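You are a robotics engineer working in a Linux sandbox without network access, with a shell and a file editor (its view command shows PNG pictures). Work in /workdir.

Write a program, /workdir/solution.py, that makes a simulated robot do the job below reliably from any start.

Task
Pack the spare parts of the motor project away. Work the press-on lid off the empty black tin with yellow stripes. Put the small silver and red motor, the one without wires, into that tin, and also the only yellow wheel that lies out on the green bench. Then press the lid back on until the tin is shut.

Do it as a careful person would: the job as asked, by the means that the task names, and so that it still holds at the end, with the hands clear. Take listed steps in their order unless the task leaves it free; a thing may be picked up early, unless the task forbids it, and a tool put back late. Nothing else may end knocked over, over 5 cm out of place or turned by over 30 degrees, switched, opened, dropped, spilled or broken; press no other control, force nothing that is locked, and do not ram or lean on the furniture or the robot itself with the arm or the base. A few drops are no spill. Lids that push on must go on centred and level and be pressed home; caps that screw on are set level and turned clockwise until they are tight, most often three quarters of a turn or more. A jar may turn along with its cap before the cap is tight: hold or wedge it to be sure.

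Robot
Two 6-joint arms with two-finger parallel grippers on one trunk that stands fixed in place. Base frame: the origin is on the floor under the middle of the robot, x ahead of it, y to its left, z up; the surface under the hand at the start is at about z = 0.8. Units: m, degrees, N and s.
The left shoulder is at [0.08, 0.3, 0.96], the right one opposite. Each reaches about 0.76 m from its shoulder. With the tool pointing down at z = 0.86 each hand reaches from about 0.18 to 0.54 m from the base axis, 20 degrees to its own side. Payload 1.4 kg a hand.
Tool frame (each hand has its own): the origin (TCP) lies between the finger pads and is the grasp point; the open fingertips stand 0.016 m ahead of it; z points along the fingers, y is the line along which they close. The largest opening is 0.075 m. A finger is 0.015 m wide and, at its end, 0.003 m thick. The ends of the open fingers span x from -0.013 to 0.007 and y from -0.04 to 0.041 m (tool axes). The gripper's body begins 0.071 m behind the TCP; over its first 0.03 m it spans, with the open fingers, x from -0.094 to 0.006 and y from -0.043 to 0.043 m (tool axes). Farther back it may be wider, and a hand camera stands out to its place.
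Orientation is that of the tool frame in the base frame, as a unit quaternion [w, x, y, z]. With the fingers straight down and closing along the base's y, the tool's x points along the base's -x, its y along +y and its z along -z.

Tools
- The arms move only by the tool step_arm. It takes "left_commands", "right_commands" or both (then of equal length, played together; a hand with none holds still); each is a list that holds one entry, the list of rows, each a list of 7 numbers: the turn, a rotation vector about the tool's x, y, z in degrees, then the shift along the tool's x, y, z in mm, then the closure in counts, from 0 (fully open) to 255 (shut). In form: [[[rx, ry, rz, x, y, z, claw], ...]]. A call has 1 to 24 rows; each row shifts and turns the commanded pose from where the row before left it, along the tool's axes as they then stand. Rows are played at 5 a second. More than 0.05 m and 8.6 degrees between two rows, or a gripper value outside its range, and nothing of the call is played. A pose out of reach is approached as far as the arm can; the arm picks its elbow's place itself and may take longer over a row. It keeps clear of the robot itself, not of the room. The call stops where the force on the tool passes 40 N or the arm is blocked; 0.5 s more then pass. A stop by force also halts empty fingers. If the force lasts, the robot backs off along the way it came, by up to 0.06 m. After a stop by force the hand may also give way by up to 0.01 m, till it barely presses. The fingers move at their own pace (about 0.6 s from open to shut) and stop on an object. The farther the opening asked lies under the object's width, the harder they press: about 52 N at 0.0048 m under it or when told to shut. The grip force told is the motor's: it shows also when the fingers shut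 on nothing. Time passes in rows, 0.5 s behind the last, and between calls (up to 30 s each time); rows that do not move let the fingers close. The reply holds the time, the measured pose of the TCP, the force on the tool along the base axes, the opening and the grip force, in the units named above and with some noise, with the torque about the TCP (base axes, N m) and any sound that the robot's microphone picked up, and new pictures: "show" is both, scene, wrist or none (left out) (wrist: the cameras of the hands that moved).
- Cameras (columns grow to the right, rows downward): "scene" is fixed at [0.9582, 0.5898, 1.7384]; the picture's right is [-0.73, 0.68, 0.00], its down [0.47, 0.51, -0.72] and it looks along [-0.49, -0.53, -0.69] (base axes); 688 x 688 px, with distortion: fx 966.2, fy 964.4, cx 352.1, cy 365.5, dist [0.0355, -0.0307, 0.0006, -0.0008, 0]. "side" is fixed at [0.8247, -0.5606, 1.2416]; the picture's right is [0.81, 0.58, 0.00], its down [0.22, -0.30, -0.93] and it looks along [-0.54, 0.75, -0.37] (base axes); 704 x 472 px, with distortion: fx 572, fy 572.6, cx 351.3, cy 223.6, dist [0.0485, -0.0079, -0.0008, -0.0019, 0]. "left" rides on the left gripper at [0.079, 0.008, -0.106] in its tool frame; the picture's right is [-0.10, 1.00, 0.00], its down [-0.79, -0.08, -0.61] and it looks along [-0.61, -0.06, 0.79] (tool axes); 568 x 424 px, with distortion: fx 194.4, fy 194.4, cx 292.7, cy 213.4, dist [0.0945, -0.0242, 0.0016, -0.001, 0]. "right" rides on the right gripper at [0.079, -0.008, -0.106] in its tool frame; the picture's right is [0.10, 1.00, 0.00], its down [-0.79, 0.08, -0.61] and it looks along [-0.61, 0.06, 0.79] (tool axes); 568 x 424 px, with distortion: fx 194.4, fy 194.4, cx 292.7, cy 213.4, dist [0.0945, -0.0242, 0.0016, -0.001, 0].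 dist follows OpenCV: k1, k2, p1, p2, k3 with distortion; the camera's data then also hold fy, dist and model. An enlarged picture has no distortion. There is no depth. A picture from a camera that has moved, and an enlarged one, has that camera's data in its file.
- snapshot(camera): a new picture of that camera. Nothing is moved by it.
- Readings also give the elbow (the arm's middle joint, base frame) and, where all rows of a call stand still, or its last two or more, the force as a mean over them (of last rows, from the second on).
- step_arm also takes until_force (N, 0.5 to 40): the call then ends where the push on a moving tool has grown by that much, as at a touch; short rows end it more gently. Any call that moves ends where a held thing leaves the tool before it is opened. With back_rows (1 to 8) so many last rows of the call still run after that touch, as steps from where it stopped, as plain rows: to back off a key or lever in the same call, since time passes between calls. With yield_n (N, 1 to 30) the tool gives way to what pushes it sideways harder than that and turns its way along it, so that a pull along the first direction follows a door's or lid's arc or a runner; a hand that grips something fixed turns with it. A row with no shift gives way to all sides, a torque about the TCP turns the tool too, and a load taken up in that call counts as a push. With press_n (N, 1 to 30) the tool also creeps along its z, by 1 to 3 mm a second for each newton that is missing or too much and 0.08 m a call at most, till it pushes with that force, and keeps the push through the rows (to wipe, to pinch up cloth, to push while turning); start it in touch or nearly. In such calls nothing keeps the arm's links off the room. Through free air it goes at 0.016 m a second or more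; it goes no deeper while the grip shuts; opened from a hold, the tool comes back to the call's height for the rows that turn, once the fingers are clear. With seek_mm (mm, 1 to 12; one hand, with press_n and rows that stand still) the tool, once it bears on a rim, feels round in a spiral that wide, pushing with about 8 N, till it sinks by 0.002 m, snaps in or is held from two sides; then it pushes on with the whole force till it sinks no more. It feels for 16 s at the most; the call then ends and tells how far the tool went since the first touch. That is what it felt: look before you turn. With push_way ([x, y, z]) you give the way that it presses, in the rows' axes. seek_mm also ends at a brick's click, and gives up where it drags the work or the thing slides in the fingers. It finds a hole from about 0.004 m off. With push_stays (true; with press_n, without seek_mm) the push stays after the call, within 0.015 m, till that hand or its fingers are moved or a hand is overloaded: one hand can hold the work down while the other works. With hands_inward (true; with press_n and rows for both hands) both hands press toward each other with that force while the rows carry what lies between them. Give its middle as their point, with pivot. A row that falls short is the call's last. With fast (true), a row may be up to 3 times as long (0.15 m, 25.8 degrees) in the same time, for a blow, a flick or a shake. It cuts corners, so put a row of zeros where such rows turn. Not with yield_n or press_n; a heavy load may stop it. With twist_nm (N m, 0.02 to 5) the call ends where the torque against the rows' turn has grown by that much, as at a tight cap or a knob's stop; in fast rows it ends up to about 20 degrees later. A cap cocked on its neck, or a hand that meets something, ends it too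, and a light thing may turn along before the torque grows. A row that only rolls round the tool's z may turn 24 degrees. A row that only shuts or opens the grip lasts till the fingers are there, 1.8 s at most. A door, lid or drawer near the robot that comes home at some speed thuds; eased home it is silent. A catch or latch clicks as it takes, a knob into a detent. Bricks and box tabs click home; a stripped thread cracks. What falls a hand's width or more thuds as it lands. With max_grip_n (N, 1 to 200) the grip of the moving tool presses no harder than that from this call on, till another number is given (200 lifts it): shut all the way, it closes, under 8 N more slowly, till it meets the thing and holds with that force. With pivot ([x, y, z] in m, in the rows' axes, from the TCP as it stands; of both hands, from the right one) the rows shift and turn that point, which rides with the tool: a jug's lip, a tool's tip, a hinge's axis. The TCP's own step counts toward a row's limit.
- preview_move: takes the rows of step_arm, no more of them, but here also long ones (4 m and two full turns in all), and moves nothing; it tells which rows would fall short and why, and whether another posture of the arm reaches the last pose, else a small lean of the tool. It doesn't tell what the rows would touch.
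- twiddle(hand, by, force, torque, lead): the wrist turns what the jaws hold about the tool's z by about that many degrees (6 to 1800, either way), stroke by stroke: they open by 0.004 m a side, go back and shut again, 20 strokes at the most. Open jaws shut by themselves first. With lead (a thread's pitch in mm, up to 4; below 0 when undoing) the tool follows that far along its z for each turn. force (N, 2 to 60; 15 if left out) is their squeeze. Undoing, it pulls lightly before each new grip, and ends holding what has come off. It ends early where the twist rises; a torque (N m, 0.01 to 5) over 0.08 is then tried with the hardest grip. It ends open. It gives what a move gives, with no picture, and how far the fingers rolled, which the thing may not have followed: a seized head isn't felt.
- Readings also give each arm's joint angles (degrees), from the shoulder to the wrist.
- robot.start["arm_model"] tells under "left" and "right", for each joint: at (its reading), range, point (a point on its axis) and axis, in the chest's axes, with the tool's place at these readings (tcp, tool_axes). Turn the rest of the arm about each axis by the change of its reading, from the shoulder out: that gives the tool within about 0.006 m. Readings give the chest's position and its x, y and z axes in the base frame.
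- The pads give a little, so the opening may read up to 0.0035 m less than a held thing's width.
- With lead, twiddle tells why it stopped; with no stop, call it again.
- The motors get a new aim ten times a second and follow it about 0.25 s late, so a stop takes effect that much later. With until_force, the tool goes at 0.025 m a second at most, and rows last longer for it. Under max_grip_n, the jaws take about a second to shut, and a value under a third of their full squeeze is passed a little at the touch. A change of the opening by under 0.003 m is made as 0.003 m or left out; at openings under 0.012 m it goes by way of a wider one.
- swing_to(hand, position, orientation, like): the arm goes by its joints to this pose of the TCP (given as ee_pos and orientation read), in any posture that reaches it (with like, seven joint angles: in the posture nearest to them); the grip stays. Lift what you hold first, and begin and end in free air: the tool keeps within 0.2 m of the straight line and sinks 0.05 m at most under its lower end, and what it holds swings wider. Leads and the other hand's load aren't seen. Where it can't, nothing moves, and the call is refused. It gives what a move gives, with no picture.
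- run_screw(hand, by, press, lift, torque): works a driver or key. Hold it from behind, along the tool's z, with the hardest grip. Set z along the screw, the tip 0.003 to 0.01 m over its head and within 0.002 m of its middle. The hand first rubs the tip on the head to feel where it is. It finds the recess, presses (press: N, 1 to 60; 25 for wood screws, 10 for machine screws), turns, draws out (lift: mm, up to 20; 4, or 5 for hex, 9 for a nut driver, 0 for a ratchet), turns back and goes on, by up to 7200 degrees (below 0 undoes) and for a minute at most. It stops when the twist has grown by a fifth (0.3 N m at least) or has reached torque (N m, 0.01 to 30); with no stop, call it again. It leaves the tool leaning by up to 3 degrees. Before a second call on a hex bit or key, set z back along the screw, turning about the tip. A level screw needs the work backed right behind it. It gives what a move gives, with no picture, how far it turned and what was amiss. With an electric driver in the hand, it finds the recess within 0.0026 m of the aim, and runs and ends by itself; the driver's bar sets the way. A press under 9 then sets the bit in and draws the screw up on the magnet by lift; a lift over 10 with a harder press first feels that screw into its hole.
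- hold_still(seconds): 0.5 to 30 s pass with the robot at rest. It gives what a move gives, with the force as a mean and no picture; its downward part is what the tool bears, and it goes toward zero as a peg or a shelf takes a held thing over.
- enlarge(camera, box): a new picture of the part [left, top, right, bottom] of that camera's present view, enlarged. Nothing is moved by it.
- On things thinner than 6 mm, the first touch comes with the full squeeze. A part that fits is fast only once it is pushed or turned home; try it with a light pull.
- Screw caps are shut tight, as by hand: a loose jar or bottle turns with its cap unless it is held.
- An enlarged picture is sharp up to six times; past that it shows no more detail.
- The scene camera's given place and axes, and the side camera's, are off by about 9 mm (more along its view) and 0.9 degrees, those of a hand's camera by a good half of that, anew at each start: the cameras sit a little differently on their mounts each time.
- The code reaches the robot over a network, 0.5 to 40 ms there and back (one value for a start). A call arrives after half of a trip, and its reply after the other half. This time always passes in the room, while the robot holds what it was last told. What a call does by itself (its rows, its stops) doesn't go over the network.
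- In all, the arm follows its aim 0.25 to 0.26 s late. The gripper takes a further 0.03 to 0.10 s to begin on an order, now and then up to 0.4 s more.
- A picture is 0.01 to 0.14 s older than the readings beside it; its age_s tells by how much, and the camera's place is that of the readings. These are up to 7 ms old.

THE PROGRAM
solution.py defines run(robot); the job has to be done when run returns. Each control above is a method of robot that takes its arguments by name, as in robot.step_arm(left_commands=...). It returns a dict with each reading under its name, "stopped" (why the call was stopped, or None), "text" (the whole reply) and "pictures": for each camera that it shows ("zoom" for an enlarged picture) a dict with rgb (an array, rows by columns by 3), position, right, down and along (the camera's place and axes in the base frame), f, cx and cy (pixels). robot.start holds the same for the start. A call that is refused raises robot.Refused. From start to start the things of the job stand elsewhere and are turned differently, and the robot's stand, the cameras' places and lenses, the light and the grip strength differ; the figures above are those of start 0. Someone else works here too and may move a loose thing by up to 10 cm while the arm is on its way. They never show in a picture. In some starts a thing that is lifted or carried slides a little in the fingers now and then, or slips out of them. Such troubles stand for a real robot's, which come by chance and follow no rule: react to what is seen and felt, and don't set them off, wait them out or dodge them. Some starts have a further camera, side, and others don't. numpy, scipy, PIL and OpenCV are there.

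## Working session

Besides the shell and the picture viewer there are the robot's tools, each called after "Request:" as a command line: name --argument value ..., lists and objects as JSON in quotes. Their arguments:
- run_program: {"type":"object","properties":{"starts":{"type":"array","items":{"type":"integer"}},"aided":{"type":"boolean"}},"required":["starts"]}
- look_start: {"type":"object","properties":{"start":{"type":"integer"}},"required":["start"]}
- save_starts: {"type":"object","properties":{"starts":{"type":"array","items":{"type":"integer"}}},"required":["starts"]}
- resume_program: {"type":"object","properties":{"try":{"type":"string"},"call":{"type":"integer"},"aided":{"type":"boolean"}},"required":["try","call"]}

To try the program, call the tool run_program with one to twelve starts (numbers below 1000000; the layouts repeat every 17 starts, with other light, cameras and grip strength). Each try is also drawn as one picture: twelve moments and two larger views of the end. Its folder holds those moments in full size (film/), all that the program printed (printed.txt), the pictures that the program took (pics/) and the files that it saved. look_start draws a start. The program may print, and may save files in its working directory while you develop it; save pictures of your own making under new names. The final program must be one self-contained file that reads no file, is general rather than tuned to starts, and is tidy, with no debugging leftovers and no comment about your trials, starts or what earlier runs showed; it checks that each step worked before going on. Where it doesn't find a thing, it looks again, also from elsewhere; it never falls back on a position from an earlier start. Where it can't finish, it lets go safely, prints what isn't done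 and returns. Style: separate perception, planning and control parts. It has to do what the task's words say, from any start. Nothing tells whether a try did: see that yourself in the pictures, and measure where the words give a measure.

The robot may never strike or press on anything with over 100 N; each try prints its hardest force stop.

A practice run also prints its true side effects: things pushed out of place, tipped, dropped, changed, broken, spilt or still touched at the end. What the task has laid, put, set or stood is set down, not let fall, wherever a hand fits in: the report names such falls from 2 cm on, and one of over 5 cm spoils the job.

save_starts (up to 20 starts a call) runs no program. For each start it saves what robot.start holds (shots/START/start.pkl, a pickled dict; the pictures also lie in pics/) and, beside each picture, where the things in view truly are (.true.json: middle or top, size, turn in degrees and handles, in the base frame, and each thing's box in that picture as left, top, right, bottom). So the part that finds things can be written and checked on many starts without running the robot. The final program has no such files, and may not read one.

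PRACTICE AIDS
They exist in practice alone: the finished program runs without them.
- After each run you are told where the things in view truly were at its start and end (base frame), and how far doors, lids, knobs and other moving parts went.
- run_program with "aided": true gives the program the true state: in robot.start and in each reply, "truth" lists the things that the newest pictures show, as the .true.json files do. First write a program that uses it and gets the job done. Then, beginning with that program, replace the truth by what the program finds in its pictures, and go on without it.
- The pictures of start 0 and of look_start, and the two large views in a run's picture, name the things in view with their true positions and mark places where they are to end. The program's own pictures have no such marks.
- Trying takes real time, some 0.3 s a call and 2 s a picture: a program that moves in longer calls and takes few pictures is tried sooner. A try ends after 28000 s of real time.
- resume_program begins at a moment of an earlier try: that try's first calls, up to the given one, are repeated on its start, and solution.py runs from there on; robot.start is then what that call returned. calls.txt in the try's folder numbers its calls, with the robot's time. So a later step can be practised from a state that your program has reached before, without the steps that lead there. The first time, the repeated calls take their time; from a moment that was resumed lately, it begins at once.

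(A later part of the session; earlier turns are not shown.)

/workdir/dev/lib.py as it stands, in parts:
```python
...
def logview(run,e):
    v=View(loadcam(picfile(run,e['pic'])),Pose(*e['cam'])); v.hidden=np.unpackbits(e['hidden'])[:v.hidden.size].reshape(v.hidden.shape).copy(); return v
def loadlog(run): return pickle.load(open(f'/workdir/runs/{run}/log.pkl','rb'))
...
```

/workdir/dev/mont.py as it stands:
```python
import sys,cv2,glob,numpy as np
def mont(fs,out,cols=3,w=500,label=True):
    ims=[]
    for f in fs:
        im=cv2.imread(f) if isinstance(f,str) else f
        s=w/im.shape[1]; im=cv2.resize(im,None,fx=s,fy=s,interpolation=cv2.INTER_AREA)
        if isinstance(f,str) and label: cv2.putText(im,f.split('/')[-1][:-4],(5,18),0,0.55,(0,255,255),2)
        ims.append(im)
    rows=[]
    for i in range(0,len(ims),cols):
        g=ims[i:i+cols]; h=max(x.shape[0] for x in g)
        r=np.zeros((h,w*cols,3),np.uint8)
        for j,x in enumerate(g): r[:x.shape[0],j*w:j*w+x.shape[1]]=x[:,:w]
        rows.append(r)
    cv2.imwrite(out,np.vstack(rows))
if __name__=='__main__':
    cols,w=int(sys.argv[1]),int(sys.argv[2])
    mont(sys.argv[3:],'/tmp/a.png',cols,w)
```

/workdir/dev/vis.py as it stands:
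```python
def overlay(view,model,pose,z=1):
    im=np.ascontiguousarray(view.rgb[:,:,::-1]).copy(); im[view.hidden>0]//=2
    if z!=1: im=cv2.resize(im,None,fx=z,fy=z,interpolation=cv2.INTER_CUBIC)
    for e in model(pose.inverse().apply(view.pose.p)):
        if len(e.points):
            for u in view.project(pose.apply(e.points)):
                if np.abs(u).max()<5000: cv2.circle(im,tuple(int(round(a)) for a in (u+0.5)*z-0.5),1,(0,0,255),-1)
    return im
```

```bash
cd /workdir; cat src/e_job.py
```

```text
# ---------------------------------------------------------------- the job

@dataclass(frozen=True)
class Grip:
    """How a thing is taken off the bench: the opening, the squeeze, the widths that mean it is held,
    the stances to choose from, and the play (mm) that the fingers have along the grip and across it."""
    opening: float
    force: float
    widths: tuple
    tilts: tuple
    yaws: tuple
    play: tuple


GRIPS = {
    LID: Grip(0.075, 25, (0.065, 0.074), (20, 14, 26, 32), ANY_YAW, (2.5, 1.8)),
    MOTOR: Grip(0.046, 30, (0.013, 0.026), (10, 20, 0, 30, -10, 38, -20, -30), LENGTHWISE, (4.5, 4.5)),
    WHEEL: Grip(0.050, 25, (0.022, 0.033), (20, 10, 0, 30, -10, 38, -20), ANY_YAW, (2.5, 3.5)),
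}
LID_WIDTHS = (0.066, 0.0698)
ENTRY_TILTS = (23, 28, 33, 38)
WORK_AREA = bench_grid((0.20, 0.70), (-0.48, 0.48), 0.003)
LOOKOUTS = ((0.42, 0.10), (0.42, 0.34), (0.32, 0.12), (0.48, 0.22))


class Job:
    def __init__(self, robot):
        self.robot = robot
        self.arms = [Arm(robot, "left"), Arm(robot, "right")]
        self.fixed_cameras = [name for name in ("scene", "side") if name in robot.start["pictures"]]
        self.known = {}
        self.tin_fit = None
        self.parked = set()

    # -- finding things

    def spot(self, kind, wide, enlarge, places, count):
        """The thing's fit among the likeliest places of a wide view, or None."""
        for guess in candidates(wide, kind, places, count):
            close = enlarge(guess.p + kind.middle, kind.bound + 0.015)
            fit = close and recognise(close, kind, guess)
            log_fit(kind, close, guess, fit)  #D
            if fit and abs(fit.pose.p[2] - BENCH) < 0.03:
                return fit
        return None

    def fixed_view(self, camera):
        return View(self.robot.snapshot(camera=camera)["pictures"][camera])

    def spot_from_afar(self, kind, camera, count):
        wide = self.fixed_view(camera)
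        return self.spot(kind, wide, lambda point, half: View(close_up(self.robot, camera, wide, point, half)), WORK_AREA, count)

    def spot_by_hand(self, kind, arm, count, places=WORK_AREA):
        return self.spot(kind, arm.wide_view(), arm.close_view, places, count)

    def glance(self, kind):
        """Look for a thing with every camera, as they stand."""
        for count in (1, 3):
            fits = itertools.chain((self.spot_from_afar(kind, name, count) for name in self.fixed_cameras),
                                   (self.spot_by_hand(kind, arm, count) for arm in self.arms))
            fit = next(filter(None, fits), None)
            if fit:
                return self.note(kind, fit)
        return None

    def find(self, kind):
        """Where a thing was last seen; if that is not known, search for it, also from other places."""
        if kind in self.known or self.glance(kind):
            return self.known[kind]
        for (x, y), arm in itertools.product(LOOKOUTS, self.arms):
            place = standing([x, y * arm.outward, BENCH])
            self.hover(arm, Stance(bearing(place.p - arm.links.base), 10).over(place, HOVER + 0.02))
            if self.glance(kind):
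                return self.known[kind]
        raise Setback(f"the {kind.name} is nowhere to be seen")

    def note(self, kind, fit):
        if kind is TIN:
            self.tin_fit = fit
        self.known[kind] = Pose(fit.pose.p, fit.pose.R if kind is MOTOR else np.eye(3))
        return self.known[kind]

    @property
    def tin_is_open(self):
        return self.tin_fit.offset is None

    def look(self, arm, kind, floor=None):
        """Measure a thing with a hand's camera. `floor` is the bench's height, if the hand has felt it."""
        guess = self.known.pop(kind)
        view = arm.close_view(guess.p + kind.middle, kind.bound + 0.012)
        if view:
            arm.hide_load(view)
        fit = view and recognise(view, kind, guess)
        log_fit(kind, view, guess, fit, arm)  #D
        fit = fit or self.spot_by_hand(kind, arm, 2, WORK_AREA[apart(WORK_AREA, guess.p) < 0.16])
        if not fit:
            raise Setback(f"the {kind.name} is not where it was")
        if floor is not None:
            eye, top = arm.camera, UP * kind.height * 0.8
            sight = fit.pose.p + top - eye
            fit.pose.p = eye + sight * (floor + top[2] - eye[2]) / sight[2] - top
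        elif kind is not MOTOR:
            fit.pose = arm.level_by(fit.pose)
        return self.note(kind, fit)

    def obstacles(self, but=None):
        return [(kind, pose) for kind, pose in self.known.items() if kind is not but]

    # -- bringing a hand to a thing

    def park(self, arm):
        if arm not in self.parked:
            arm.rise()
            arm.travel(Stance(-25 * arm.outward, 0).over(standing([0.33, 0.37 * arm.outward, BENCH]), HOVER + 0.03))
            self.parked.add(arm)

    def hover(self, arm, pose):
        for other in self.arms:
            if other is not arm:
                self.park(other)
        self.parked.discard(arm)
        arm.rise()
        arm.travel(pose)

    def engage(self, kind, plan):
        """Bring a hand over a thing, following it if it has been moved; `plan` picks the arm and its stance."""
        for _ in range(4):
            thing = on_bench(self.find(kind))
            arm, stance = plan(thing)
            dbg("engage", kind.name, arm.side, stance, thing.p)  #D
            self.hover(arm, stance.over(thing, HOVER))
            seen = self.look(arm, kind)
            if apart(seen.p, thing.p) < 0.025 and seen.angle_to(thing) < 20:
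                return arm, stance
        raise Setback(f"the {kind.name} keeps moving")

    def best_stance(self, arms, name, *args, **options):
        stances = [(arm, choose_stance(arm.links, *args, **options)) for arm in arms]
        stances = [(arm, stance) for arm, stance in stances if stance]
        if not stances:
            raise Setback(f"the {name} is out of reach")
        return max(stances, key=lambda pair: pair[1].merit)

    def line_up(self, arm, kind, aim, tolerance):
        """Go to aim(thing), and look and correct until the hand is seen to be there."""
        for _ in range(4):
            arm.place(aim(self.known[kind]), tolerance)
            error, _ = arm.miss(aim(self.look(arm, kind)))
            dbg("  line_up", kind.name, "h %.1f" % ((arm.tip[2] - self.known[kind].p[2]) / MM), "err", (error[:3] / MM).round(1), np.degrees(error[3:]).round(1))  #D
            if apart(error, 0) > 0.02:
                raise Setback(f"the {kind.name} has moved")
            if kind is MOTOR or np.all(np.abs(error) < 2 * tolerance):
                return

    # -- taking and laying down

    def holder(self, kind):
        """The arm that holds this thing, if one still does."""
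        for arm in self.arms:
            if arm.load is kind:
                low, high = GRIPS[kind].widths
                if low < arm.width < high:
                    return arm
                arm.load = None
        return None

    def check_held(self, kind):
        if not self.holder(kind):
            raise Setback(f"the {kind.name} is not in the hand")

    def entry_stance(self, arm, tin):
        return choose_stance(arm.links, tin, 0.035, ENTRY_TILTS)

    def fetch(self, kind):
        """Take a thing off the bench, with a hand that also reaches the tin if there is one."""
        grip = GRIPS[kind]

        def plan(thing):
            options = dict(yaws=grip.yaws, width=grip.opening, obstacles=self.obstacles(kind))
            able = [arm for arm in self.arms if choose_stance(arm.links, thing, 0.002, grip.tilts, **options)]
            fully = [arm for arm in able if self.entry_stance(arm, tin)]
            return self.best_stance(fully or able, kind.name, thing, 0.002, grip.tilts, **options)

        tin, close = self.find(TIN), within(*np.multiply(grip.play, 0.4), 2, 0.4)
        arm, stance = self.engage(kind, plan)
        stance.ahead = 0.003 * np.sign(stance.tilt)
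        arm.grip(grip.opening)
        self.line_up(arm, kind, lambda thing: stance.over(thing, 0.050), within(3, 3, 4))
        self.line_up(arm, kind, lambda thing: stance.over(thing, kind.height + 0.008), close)
        start = 0.010 if kind is MOTOR else 0.003
        for _ in range(4):
            floor = arm.touch_down(stance.over(self.known[kind], stance.heel + start), start + 0.018) - stance.heel
            dbg("  floor", "%.1f" % ((floor - self.known[kind].p[2]) / MM))  #D
            error, _ = arm.miss(stance.over(self.look(arm, kind, floor), 0))
            dbg("  at bench", kind.name, (error[:2] / MM).round(1))  #D
            if apart(error, 0) > 0.025:
                raise Setback(f"the {kind.name} has moved")
            if np.all(np.abs(error[:2]) < np.multiply(grip.play, MM)):
                break
            arm.slide(arm.pose.moved(UP * 0.008))
            arm.place(stance.over(self.known[kind], stance.heel + 0.007), close)
            start = 0.002
        arm.grip(0, grip.force)
        arm.load, arm.load_pose = kind, arm.pose.inverse() @ self.known.pop(kind)
        dbg("  gripped", kind.name, arm.width)  #D
        self.check_held(kind)
        arm.rise()
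        self.check_held(kind)
        return arm

    def lay_down(self, arm, shared=False):
        """Set what the hand holds down on bare bench; `shared` means that both hands should reach it there."""
        kind, grip = arm.load, GRIPS[arm.load]
        bases = [a.links.base for a in (self.arms if shared else [arm])]
        spots = rank_spots(arm.tip, self.obstacles(), bases, kind.radius + 0.06)
        yaws = LENGTHWISE if shared else ANY_YAW
        for _ in range(6):
            views = [arm.wide_view(), *map(self.fixed_view, self.fixed_cameras)]
            bare = np.any([looks_bare(view, spots, kind.radius + 0.03) for view in views], 0)
            dbg("  spots", len(spots), bare.sum())  #D
            spot = stance = None
            for spot in map(standing, spots[np.argsort(~bare, kind="stable")][:12]):
                stance = choose_stance(arm.links, spot, 0.002, grip.tilts[:4], yaws, grip.opening, self.obstacles())
                if stance:
                    break
            if not stance:
                break
            self.hover(arm, stance.over(spot, HOVER))
            if looks_bare(arm.wide_view(), spot.p[None], kind.radius + 0.012)[0]:
                arm.place(stance.over(spot, 0.022), within(3, 3, 3))
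                floor = arm.touch_down(stance.over(spot, 0.020), 0.045) - stance.heel
                self.check_held(kind)
                arm.grip(grip.opening)
                laid = arm.pose @ arm.load_pose
                self.known[kind] = Pose(np.array([*laid.p[:2], floor]), yawed(bearing(laid.R[:, 0])) if kind is MOTOR else np.eye(3))
                arm.load = None
                arm.rise(0.05, 0.006)
                self.look(arm, kind)
                return
            spots = spots[apart(spots, spot.p) > 0.05]
        raise Setback(f"no bare place was found for the {kind.name}")

    # -- the steps

    def engage_tin(self, arms):
        return self.engage(TIN, lambda tin: self.best_stance(arms, "tin", tin, TIN_TOP, GRIPS[LID].tilts))

    def carries_tin(self, arm, tin, grasp):
        """Whether the tin has come up with its lid since the hand stood at `grasp`."""
        carried = arm.pose @ grasp.inverse() @ tin
        view = arm.close_view(carried.p + TIN.middle, TIN.bound + 0.012)
        fit = lid_on_tin(view, [carried])
        log_fit(TIN, view, carried, fit, arm)  #D
        return fit is not None and fit.pose.p[2] > tin.p[2] + 0.006

    def lever_lid(self, arm):
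        """Pinch the lid's edge lightly, slide the fingertips down on to the tin's rim, then squeeze and lever."""
        arm.sounds = ""
        arm.grip(0.063, 4)
        s = "w %.1f" % (arm.width / MM)  #D
        if arm.width > LID_WIDTHS[0]:
            arm.push_down(10)
            s += " push %.1f" % (arm.width / MM)  #D
            arm.grip(0.063)
            s += " full %.1f" % (arm.width / MM)  #D
        for _ in range(4):
            if LID_WIDTHS[0] < arm.width < LID_WIDTHS[1] and "pop" not in arm.sounds:
                arm.tip_back(5, 10)
                s += " tip %.1f" % (arm.width / MM)  #D
        dbg("  pry", s, arm.sounds)  #D
        return "pop" in arm.sounds and arm.width > LID_WIDTHS[0]

    def pry_lid(self, arm, stance):
        """Work the lid off; the grip's width tells whether the fingertips are over its edge, on it or under it."""
        def aim(tin):
            return stance.over(tin if self.tin_is_open else tin.moved(self.tin_fit.offset * [1, 1, 0]), height)

        arm.grip(0.075)
        for height, tolerance in ((0.094, within(2, 2, 3)), (0.081, within(1, 0.7, 1.5, 0.5))):
            self.line_up(arm, TIN, aim, tolerance)
        height = 0.0703
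        for _ in range(12):
            self.line_up(arm, TIN, aim, within(0.8, 0.8, 0.4, 0.3))
            tin, before = self.known[TIN], arm.pose
            dbg("  pry h %.1f seen %.1f" % (height / MM, (arm.tip[2] - tin.p[2]) / MM))  #D
            popped = self.lever_lid(arm)
            grasp, width = arm.pose, arm.width
            if popped:
                arm.load, arm.load_pose = LID, grasp.inverse() @ tin.moved(UP * TIN_TOP)
                arm.slide(grasp.moved(UP * 0.020), 0.004)
                self.check_held(LID)
                if "snap" not in arm.sounds and not self.carries_tin(arm, tin, grasp):
                    arm.rise()
                    self.check_held(LID)
                    return
                dbg("  pry relatched", arm.sounds)  #D
                arm.load = None
                arm.slide(grasp, 0.004)
            arm.grip(0.075)
            arm.slide(before.moved(UP * 0.004))
            height += -0.001 if width < LID_WIDTHS[0] else 0.0007 if width > LID_WIDTHS[1] else -0.0002
        raise Setback("the lid does not come off")

    def open_tin(self):
        if not self.holder(LID):
            arm, stance = self.engage_tin(self.arms)
            if self.tin_is_open:
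                return
            self.pry_lid(arm, stance)
            self.look(arm, TIN)
        self.lay_down(self.holder(LID))

    def lies_in_tin(self, kind, arms):
        """Look down into the tin for a thing."""
        def plan(tin):
            return self.best_stance(arms, "tin", tin, HOVER, (0,), ahead=CAMERA[0])

        arm, _ = self.engage(TIN, plan)
        tin = self.known[TIN]
        view = arm.close_view(tin.p + UP * TIN_TOP, 0.040)
        log_fit(kind, view, tin, None, arm)  #D
        return True

    def put_in_tin(self, arm, kind):
        _, stance = self.engage(TIN, lambda tin: self.best_stance([arm], "tin", tin, 0.035, ENTRY_TILTS))
        self.check_held(kind)
        opening = arm.width + 0.005
        depth, stance.ahead = deepest_entry(stance.tilt, opening)
        self.line_up(arm, TIN, lambda tin: stance.over(tin, TIN_TOP + 0.014), within(1.5, 1.5, 3))
        if not self.tin_is_open:
            raise Setback("the tin is not open")
        above = arm.pose
        for share in (0.4, 1.0):
            arm.place(stance.over(self.known[TIN], TIN_TOP - share * depth), within(1.5, 1.5, 2))
        dbg("  in tin", stance.tilt, "%.0f" % (depth / MM), arm.miss(stance.over(self.known[TIN], TIN_TOP - depth))[0][:3] / MM, arm.width)  #D
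        self.check_held(kind)
        arm.grip(opening)
        arm.load = None
        arm.grip(opening - 0.004)
        dbg("  released", arm.width, arm.reply[arm.side + "_finger_force"], arm.sounds)  #D
        arm.slide(above, 0.006)
        arm.rise()
        arm.grip(0.075)

    def stow(self, kind):
        arm = self.holder(kind) or self.fetch(kind)
        if not self.entry_stance(arm, self.find(TIN)):
            self.lay_down(arm, shared=True)
            arm = self.fetch(kind)
        self.put_in_tin(arm, kind)
        if not self.lies_in_tin(kind, [arm]) and self.glance(kind):
            raise Setback(f"the {kind.name} lies beside the tin")

    def seat_lid(self, arm):
        """Lay the held lid on the tin, centred and level."""
        def aim(gap):
            def pose(tin):
                lid = stance.over(tin, TIN_TOP) @ arm.load_pose
                return Pose(tin.p + UP * (TIN_TOP + gap), upright(lid.axis).T @ lid.R) @ arm.load_pose.inverse()
            return pose

        def measure_lid():
            guess = arm.pose @ arm.load_pose
            view = arm.close_view(guess.p, 0.040)
            fit = inspect_lid(view, [guess])
            log_fit(LID, view, guess, fit, arm)  #D
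            if fit:
                arm.load_pose = arm.pose.inverse() @ fit.pose
            dbg("  lid in hand", fit and arm.load_pose.p / MM, fit and fit.pose.lean)  #D

        measure_lid()
        _, stance = self.engage_tin([arm])
        measure_lid()
        self.line_up(arm, TIN, aim(0.030), within(1.5, 1.5, 3))
        self.line_up(arm, TIN, aim(0.012), within(0.6, 0.6, 1.5, 0.5))
        measure_lid()
        arm.place(aim(0.005)(self.known[TIN]), within(0.4, 0.4, 1, 0.5))
        arm.sounds = ""
        arm.touch_down(aim(0.004)(self.known[TIN]))
        dbg("  seated", self.known[TIN].inverse().apply((arm.pose @ arm.load_pose).p) / MM, arm.width)  #D
        self.check_held(LID)
        arm.grip(0.075)
        arm.load = None
        arm.rise(TIN_TOP + 0.025, 0.005)
        return stance

    def press_lid(self, arm, stance):
        """Press the lid's middle with the shut fingertips, ever harder, until it snaps home."""
        stance.ahead = 0.004
        self.look(arm, TIN)
        dbg("  before press", self.tin_fit.offset is not None and self.tin_fit.offset / MM)  #D
        arm.grip(0, 30)
        arm.place(stance.over(self.known[TIN], TIN_TOP + 0.013), within(1, 1, 2))
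        arm.touch_down(stance.over(self.known[TIN], TIN_TOP + 0.009))
        with contextlib.suppress(Setback):
            for force in (12, 18, 24, 30, 34, 38):
                if "snap" not in arm.sounds:
                    arm.push_down(force)
                    dbg("  press", force, arm.sounds)  #D
            arm.push_down(0)
        arm.rise(TIN_TOP + 0.03)
        arm.grip(0.075)

    def shut_tin(self):
        arm = self.holder(LID)
        if not arm:
            self.find(TIN)
            if self.tin_is_open:
                arm = self.fetch(LID)
            else:
                arm, stance = self.engage_tin(self.arms)
                self.pry_lid(arm, stance)
        stance = self.seat_lid(arm)
        self.press_lid(arm, stance)
        self.look(arm, TIN)
        if "snap" not in arm.sounds or self.tin_is_open or np.linalg.norm(self.tin_fit.offset) > 0.0025:
            raise Setback("the lid has not snapped home")

    # -- the course of the job

    def prepare(self):
        for arm in self.arms:
            for _ in range(4):
                if arm.calibrate():
                    break
                arm.travel(arm.pose.moved([0.02, 0, 0.02]))
        for arm in self.arms:
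            self.park(arm)
        for kind in (TIN, MOTOR, WHEEL):
            self.glance(kind)

    def recover(self):
        """Get the hands free and up, keeping hold of what they carry."""
        for kind in GRIPS:
            self.holder(kind)
        for arm in self.arms:
            if arm.load is None and arm.width > 0.06:
                arm.grip(0.075)
            arm.rise()
            if arm.load is None:
                arm.grip(0.075)

    def persist(self, step, tries=3):
        for _ in range(tries):
            try:
                step()
                return True
            except (Setback, self.robot.Refused) as setback:
                print(f"Setback: {setback}")
                try:
                    self.recover()
                except (Setback, self.robot.Refused) as further:
                    print(f"Setback: {further}")
        return False

    def clear_hands(self):
        for arm in self.arms:
            if arm.load and self.holder(arm.load):
                self.lay_down(arm)
            self.park(arm)

    def do(self):
        steps = [("getting ready", self.prepare),
                 ("taking the lid off", self.open_tin),
                 ("putting the motor in", lambda: self.stow(MOTOR)),
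                 ("putting the wheel in", lambda: self.stow(WHEEL)),
                 ("pressing the lid on", self.shut_tin)]
        while steps and self.persist(steps[0][1]):
            dbg("DONE", steps[0][0])  #D
            steps.pop(0)
        self.persist(self.clear_hands)
        print("Not done: " + ", ".join(name for name, _ in steps) if steps else "The parts are packed and the tin is shut.")


def run(robot):
    robot = Spy(robot)  #D
    Job(robot).do()
    finish()  #D
```

```bash
cd /workdir; cat dev/build.py dev/debug.py dev/lib.py dev/ed.py dev/show.py dev/t_m.py dev/x3.py; ls runs | tail -50
```

```text
import glob,sys,re
parts=[open(f).read() for f in sorted(glob.glob('/workdir/src/[a-e]_*.py'))]
src=''.join(parts)
if 'final' in sys.argv:
    src=''.join(l for l in src.splitlines(True) if not l.rstrip().endswith('#D'))
else:
    src+='\n\n'+open('/workdir/dev/debug.py').read()
    for a in sys.argv[1:]: src+='\n'+open(a).read()
open('/workdir/solution.py','w').write(src); compile(src,'s','exec'); print(len(src.splitlines()),'lines')
import pickle
np.set_printoptions(precision=2, suppress=True, linewidth=200)
STATS, LOG, SPY = [], [], {"n": 0, "truth": {}, "t": 0, "pic": 0}
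class Spy:
    def __init__(s, r): s._r = r; s.start = r.start; s.Refused = r.Refused
    def __getattr__(s, name):
        def call(**k):
            SPY["n"] += 1
            r = getattr(s._r, name)(**k)
            SPY["t"] = r.get("time_s", SPY["t"])
            for c in r.get("pictures", {}): SPY["pic"] += 1
            for t in r.get("truth", []): SPY["truth"][t["name"]] = t
            return r
        return call
def dbg(*a): print("[%d]" % SPY["n"], *a)
def log_fit(kind, view, guess, fit, arm=None):
    if not view: return
    tp = lambda p: (p.p.copy(), p.R.copy())
    sh = fit and {n: round(float(fit.share(n)), 2) for n in fit.support}
    LOG.append(dict(pic=SPY["pic"], kind=kind.name, cam=tp(view.pose), guess=tp(guess), fit=fit and tp(fit.pose), share=sh,
                    hidden=np.packbits(view.hidden), tool=arm and tp(arm.pose), side=arm and arm.side, load=arm and arm.load and arm.load.name,
                    skew=arm and turn_vector(arm.skew.R), truth={k: v for k, v in SPY["truth"].items() if k in ("lid", "empty wax polish tin", "spare motor", "push-on toy wheel")}))
    dbg("    see", kind.name, "#%d" % SPY["pic"], fit and (fit.pose.p / MM).round(1), fit and "lean %.1f" % fit.pose.lean, sh and " ".join("%s %d" % (k, v * 100) for k, v in sh.items()))
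def finish():
    pickle.dump(LOG, open("log.pkl", "wb"))
    S = np.array(STATS or [(0, 0, 0)])
    print("calls", SPY["n"], "t", SPY["t"], "looks", len(LOG), "place: n", len(S), "iters %.1f" % S[:, 0].mean(), "unsettled", int((S[:, 1] > S[:, 2]).sum()))
    print("." * 1600)
import sys,glob,json,pickle,os
sys.path.insert(0,'/workdir/dev')
from mont import mont
for _f in sorted(glob.glob('/workdir/src/[a-e]_*.py')): exec(compile(open(_f).read(),_f,'exec'))
exec(open('/workdir/dev/vis.py').read())
np.set_printoptions(precision=3,suppress=True,linewidth=180)
def loadcam(f):
    c=json.load(open(f[:-4]+'.json')); c={k:(np.array(v) if isinstance(v,list) else v) for k,v in c.items()}
    c['rgb']=cv2.imread(f)[:,:,::-1].copy(); return c
def truths(s):
    T={}
    for f in glob.glob(f'/workdir/shots/{s}/pics/000_*.true.json'):
        for t in json.load(open(f))['things']: T.setdefault(t['name'],t)
    return T
NAMES={'tin':'empty wax polish tin','motor':'spare motor','wheel':'push-on toy wheel','lid':'lid'}
def picfile(run,k):
    return sorted((f for f in glob.glob(f'/workdir/runs/{run}/pics/*.png') if not os.path.basename(f).startswith('000_')),key=lambda f:int(os.path.basename(f).split('_')[0]))[k-1]
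def logview(run,e):
    v=View(loadcam(picfile(run,e['pic'])),Pose(*e['cam'])); v.hidden=np.unpackbits(e['hidden'])[:v.hidden.size].reshape(v.hidden.shape).copy(); return v
def loadlog(run): return pickle.load(open(f'/workdir/runs/{run}/log.pkl','rb'))
KINDS={'tin':TIN,'lid':LID,'wheel':WHEEL,'motor':MOTOR}
def draw_motor(v,pose):
    im=v.rgb[:,:,::-1].copy()
    for P,c in ((MOTOR_CAP,(255,255,0)),(MOTOR_CAN,(255,0,255)),(MOTOR_CAN[MOTOR_CAN[:,2]>0.015],(0,255,255))):
        cv2.polylines(im,[cv2.convexHull(v.project(pose.apply(P)).astype(np.int32))],True,c,1)
    return im
def sub(f,a,b,n=1):
    s=open(f).read(); assert s.count(a)>=1,(f,a); open(f,'w').write(s.replace(a,b,n))
def between(f,a,b,new):
    s=open(f).read(); i=s.index(a); j=s.index(b,i); open(f,'w').write(s[:i]+new+s[j:])
A,B,C,D,J=('/workdir/src/'+n for n in ('a_head.py','b_see.py','c_plan.py','d_ctl.py','e_job.py'))
from lib import *
run=sys.argv[1]; ims=[]
for k in map(int,sys.argv[4:]): ims.append(cv2.imread(picfile(run,k)))
mont(ims,'/tmp/a.png',int(sys.argv[2]),int(sys.argv[3]))
from lib import *
L=Links([0.06,0.3,0.96])
for t in (8,14,20,32):
    p=Stance(-30,t,0.0035).over(standing([0.455,0.018,0.8]),0.072); print(t,np.degrees(L.solve(p)).round(0),round(L.margin(p),1))
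ims=[]
for run in ('031_start7','031_start1','031_start2','031_start5'):
    E=[e for e in loadlog(run) if e['kind']=='motor' and e['tool'] is not None]
    print(run,[(e['pic'],e['fit'] is not None and (e['fit'][0]*1000).round().astype(int).tolist()) for e in E])
    for e in (E[0],E[2],E[3],E[-1]):
        v=logview(run,e); im=draw_motor(v,Pose(*(e['fit'] or e['guess']))); cv2.putText(im,'%s %d %s'%(run[-1],e['pic'],e['share']),(5,20),0,0.6,(255,255,255),2); ims.append(im)
mont(ims,'/tmp/a.png',4,380)

def run(robot):
    robot=Spy(robot); job=Job(robot)
    job.prepare()
    rng=np.random.default_rng(int(abs(robot.start['left_ee_pos'][0])*1e4))
    arm,st0=job.engage_tin(job.arms)
    H={8:0.0706,20:0.0703,32:0.0703}
    combos=[(t,a) for t in H for a in (-1.5,1,3.5)]*3
    rng.shuffle(combos)
    for tilt,ahead in combos:
      try:
        tilt=int(tilt)
        st=Stance(st0.yaw+rng.uniform(-12,12),tilt,ahead*MM)
        arm.grip(0.075); arm.rise(0.09)
        job.line_up(arm,TIN,lambda t:st.over(t,0.084),within(1,0.7,2,0.5))
        for k in range(4):
            h=H[tilt]+ahead*MM*np.tan(np.radians(tilt))
            job.line_up(arm,TIN,lambda t:st.over(t,h),within(0.8,0.8,0.4,0.3))
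            tin,before=job.known[TIN],arm.pose; arm.sounds=''
            e,_=arm.miss(st.over(tin,h)); T=SPY['truth']
            s='X tilt %d ahead %.1f x %.1f eff %.1f ph %d %d'%(tilt,ahead,ahead-e[0]/MM,(H[tilt]-e[2]+e[0]*np.tan(np.radians(tilt)))/MM,(T['empty wax polish tin']['yaw']-st.yaw)%360,(T['lid']['yaw']-st.yaw)%360)
            arm.grip(0.063,8); s+=' w %.1f'%(arm.width/MM)
            if arm.width<0.066:
                print(s,'OVER'); arm.grip(0.075); H[tilt]-=0.0008; continue
            arm.push_down(10); s+=' push %.1f dz %.1f'%(arm.width/MM,(arm.pose.p-before.p)[2]/MM)
            arm.grip(0.063); s+=' full %.1f'%(arm.width/MM); res='FULL' if 'pop' in arm.sounds else None
            if not res and arm.width>0.0698:
                print(s,'BODY'); arm.grip(0.075); arm.slide(before.moved(UP*0.004)); H[tilt]+=0.0005; continue
            for name,a in (('B5',5),('B10',5),('F0',-10),('F8',-8)):
                if not res:
                    arm.tip_back(a,10)
                    if 'pop' in arm.sounds: res=name
            H[tilt]-=0.0001
            s+=' end %.1f'%(arm.width/MM)
            if res:
                grasp=arm.pose
                arm.load,arm.load_pose=LID,grasp.inverse()@tin.moved(UP*TIN_TOP)
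                arm.slide(grasp.moved(UP*0.020),0.004); job.check_held(LID)
                if 'snap' not in arm.sounds and not job.carries_tin(arm,tin,grasp):
                    print(s,res,'OFF'); arm.rise(); job.look(arm,TIN); st2=job.seat_lid(arm); job.press_lid(arm,st2); print('RECLOSED',arm.sounds)
                    for _ in range(3):
                        if 'snap' in arm.sounds: break
                        job.line_up(arm,TIN,lambda t:st.over(t,0.084),within(1,0.7,2,0.5)); job.line_up(arm,TIN,lambda t:st.over(t,0.067),within(1,0.7,2,0.5))
                        arm.grip(0.063,20); arm.grip(0.075); arm.rise(0.095); job.press_lid(arm,st2); print('RECLOSED AGAIN',arm.sounds)
                    break
                arm.load=None; arm.slide(grasp,0.004); print(s,res,'RELATCH',arm.sounds)
            else: print(s,'NONE')
            arm.grip(0.075); arm.slide(before.moved(UP*0.004)); break
      except Setback as e:
        print('SETBACK',e); job.recover(); job.known.pop(TIN,None); job.engage_tin([arm])
    arm.rise(); finish()
007_start14
007_start3
007_start6
007_start7
008_start4
009_start0
010_start0
011_start0
012_start0
013_start0
014_start0
015_start0
016_start0
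016_start4
017_start0
018_start0
019_start4
020_start0
020_start4
021_start0
022_start0
023_start4
024_start4
025_start0
026_start0
027_start0
028_start0
029_start0
029_start1
029_start2
029_start3
030_start0
030_start3
031_start1
031_start2
031_start4
031_start5
031_start6
031_start7
032_start4
032_start6
033_start0
033_start1
033_start4
033_start5
034_start0
034_start4
034_start5
034_start9
035_start2
```

```bash
cd /workdir/dev; cat x4.py | head -80; python3 t_m.py; ls ../runs/031_start7; ls ../shots/0 ../shots/0/pics
```

```text
def show(robot,tag,cams=('left','scene')):
    for c in cams:
        r=robot.snapshot(camera=c)
        print(tag,c,[(t['name'],t['centre']) for t in r.get('truth',[]) if t['name'] in ('spare motor','push-on toy wheel','empty wax polish tin')])
def run(robot):
    robot=Spy(robot); job=Job(robot); job.fixed_cameras=['scene']
    arm=job.arms[0]; job.parked.add(job.arms[1])
    arm.claw=255
    p=arm.pose
    arm.close_view(arm.tip,0.05); show(robot,'held')
    arm.grip(arm.width+0.005); arm.close_view(arm.tip,0.05); show(robot,'released')
    arm.rise(); arm.grip(0.075); arm.calibrate()
    job.known[TIN]=standing([0.462,0.175,0.8])
    arm,st=job.engage_tin([arm])
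    for h in (0.094,0.081,0.055): job.line_up(arm,TIN,lambda t:st.over(t,h),within(1,0.8,2,0.5))
    arm.grip(0.05); arm.rise(0.12); show(robot,'lifted',('scene',))
    base=arm.pose.moved([-0.06,-0.02,0.03])
    arm.slide(base); show(robot,'moved',('scene',))
    for a in range(10,131,10):
        q=Pose(base.p,turn(base.R[:,1]*-np.radians(a))@base.R)
        try: arm.slide(q)
        except Setback as e: print(e); break
        if a>=70: show(robot,'tilt %d'%a,('scene',))
    finish()
8 [-35.  59.  22.  91.   1.   5.] -2.1
14 [-36.  48.  42.  75.   1.   5.] 12.2
20 [-36.  41.  56.  63.   2.   5.] 22.0
32 [-36.  30.  78.  40.   3.   5.] 37.1
031_start7 [(24, [519, -71, 786]), (25, [515, -83, 797]), (26, False), (31, [518, -78, 794]), (32, [517, -78, 795]), (33, [516, -77, 796]), (34, [517, -76, 797]), (35, False), (40, [518, -84, 797]), (41, [515, -86, 801]), (42, [519, -75, 796]), (43, [516, -74, 796]), (44, [515, -92, 805]), (48, False)]
031_start1 [(31, [514, -89, 785]), (32, [516, -79, 788]), (33, [518, -71, 788]), (34, [522, -67, 789]), (35, False), (41, [514, -85, 780]), (42, [517, -73, 785]), (43, [520, -62, 785]), (44, [522, -60, 787]), (45, [515, -94, 788]), (46, [517, -84, 787]), (47, [517, -78, 788]), (48, [519, -78, 790]), (49, [516, -89, 795]), (50, [517, -94, 796]), (54, False)]
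031_start2 [(25, [468, -117, 795]), (26, [464, -114, 801]), (27, [464, -113, 802]), (28, [465, -112, 804]), (29, [467, -113, 804]), (30, [467, -114, 803]), (31, [460, -93, 809]), (32, [467, -114, 797]), (33, [464, -115, 800]), (34, [464, -114, 802]), (35, [465, -111, 804]), (36, [466, -112, 804]), (40, False)]
031_start5 [(27, [429, -85, 792]), (28, [427, -85, 790]), (29, [420, -79, 790]), (30, [418, -74, 788]), (31, [417, -69, 784]), (32, [420, -88, 803]), (33, [419, -80, 794])]
calls.txt
film
film.png
log.pkl
pics
printed.txt
solution.py
../shots/0:
pics
start.pkl

../shots/0/pics:
000_left.json
000_left.png
000_left.true.json
000_right.json
000_right.png
000_right.true.json
000_scene.json
000_scene.png
000_scene.true.json
000_side.json
000_side.png
000_side.true.json
```

View /tmp/a.png

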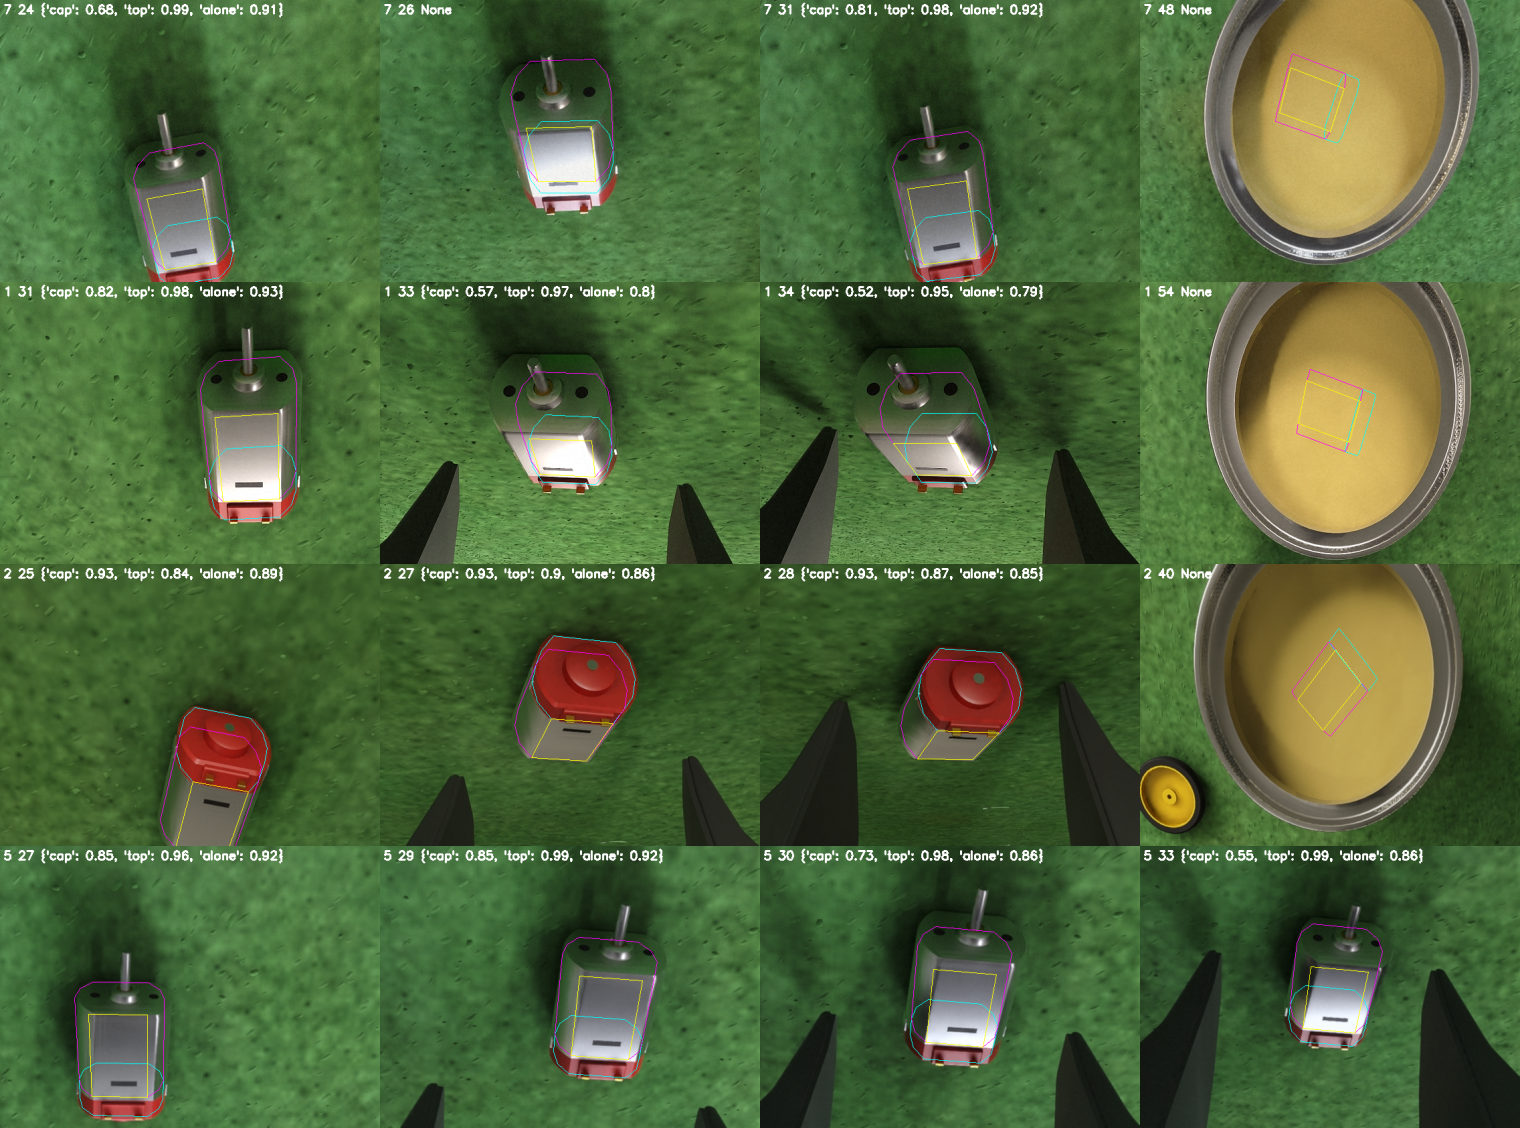

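```bash
cd /workdir/dev; cat > t_m5.py <<'E'
from lib import *
ims=[]
for run in ('031_start7','031_start1','031_start2','031_start5','031_start4','031_start6'):
    E=[e for e in loadlog(run) if e['kind']=='motor' and e['tool'] is not None]
    for e in (E[1],E[-2]):
        v=logview(run,e)
        m=np.dstack([(1-v.maps['green'])*(1-v.maps['red']),(1-v.maps['green'])*(1-v.maps['red']),np.maximum(v.maps['red'],(1-v.maps['green'])*(1-v.maps['red']))])*255
        m[v.hidden>0]*=0.4
        ims+= [v.rgb[:,:,::-1].copy(), m.astype(np.uint8)]
mont(ims,'/tmp/a.png',6,290)
E
python3 t_m5.py; cat ../shots/7/pics/000_scene.true.json | python3 -c "
import json,sys
for t in json.load(sys.stdin)['things']:
    if 'motor' in t['name']: print(t)"
```

```text
{'name': 'spare motor', 'centre': [0.515, -0.102, 0.808], 'size': [0.016, 0.02, 0.029], 'yaw': -90.0, 'tilt': 90, 'foot_top_z': [0.8, 0.816], 'box': [204, 548, 238, 579]}
{'name': 'white motor lead end', 'centre': [0.652, -0.229, 0.801], 'size': [0.002, 0.002, 0.016], 'yaw': 26.0, 'tilt': 90, 'foot_top_z': [0.8, 0.802], 'box': [12, 634, 24, 647]}
{'name': 'white motor lead', 'centre': [0.664, -0.202, 0.809], 'corners': [[0.672, -0.183, 0.817], [0.672, -0.183, 0.817], [0.654, -0.221, 0.801], [0.654, -0.221, 0.801]], 'top_z': 0.818, 'box': [23, 645, 42, 679]}
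{'name': 'blue motor lead', 'centre': [0.683, -0.206, 0.809], 'corners': [[0.69, -0.229, 0.801], [0.678, -0.183, 0.817], [0.678, -0.183, 0.817], [0.69, -0.229, 0.801]], 'top_z': 0.818, 'box': [-11, 680, 36, 687]}
{'name': 'wired motor', 'centre': [0.675, -0.173, 0.808], 'size': [0.016, 0.02, 0.029], 'yaw': 90.0, 'tilt': 90, 'foot_top_z': [0.8, 0.816], 'box': [33, 674, 72, 709]}
{'name': 'wired motor shaft', 'centre': [0.675, -0.154, 0.807], 'moves': 'turns', 'axis': [0.0, 1.0, 0.0], 'pivot': [0.675, -0.158, 0.807], 'now': 0.0, 'shut_open': [0.0, 360.0], 'box': [65, 697, 75, 704]}
```

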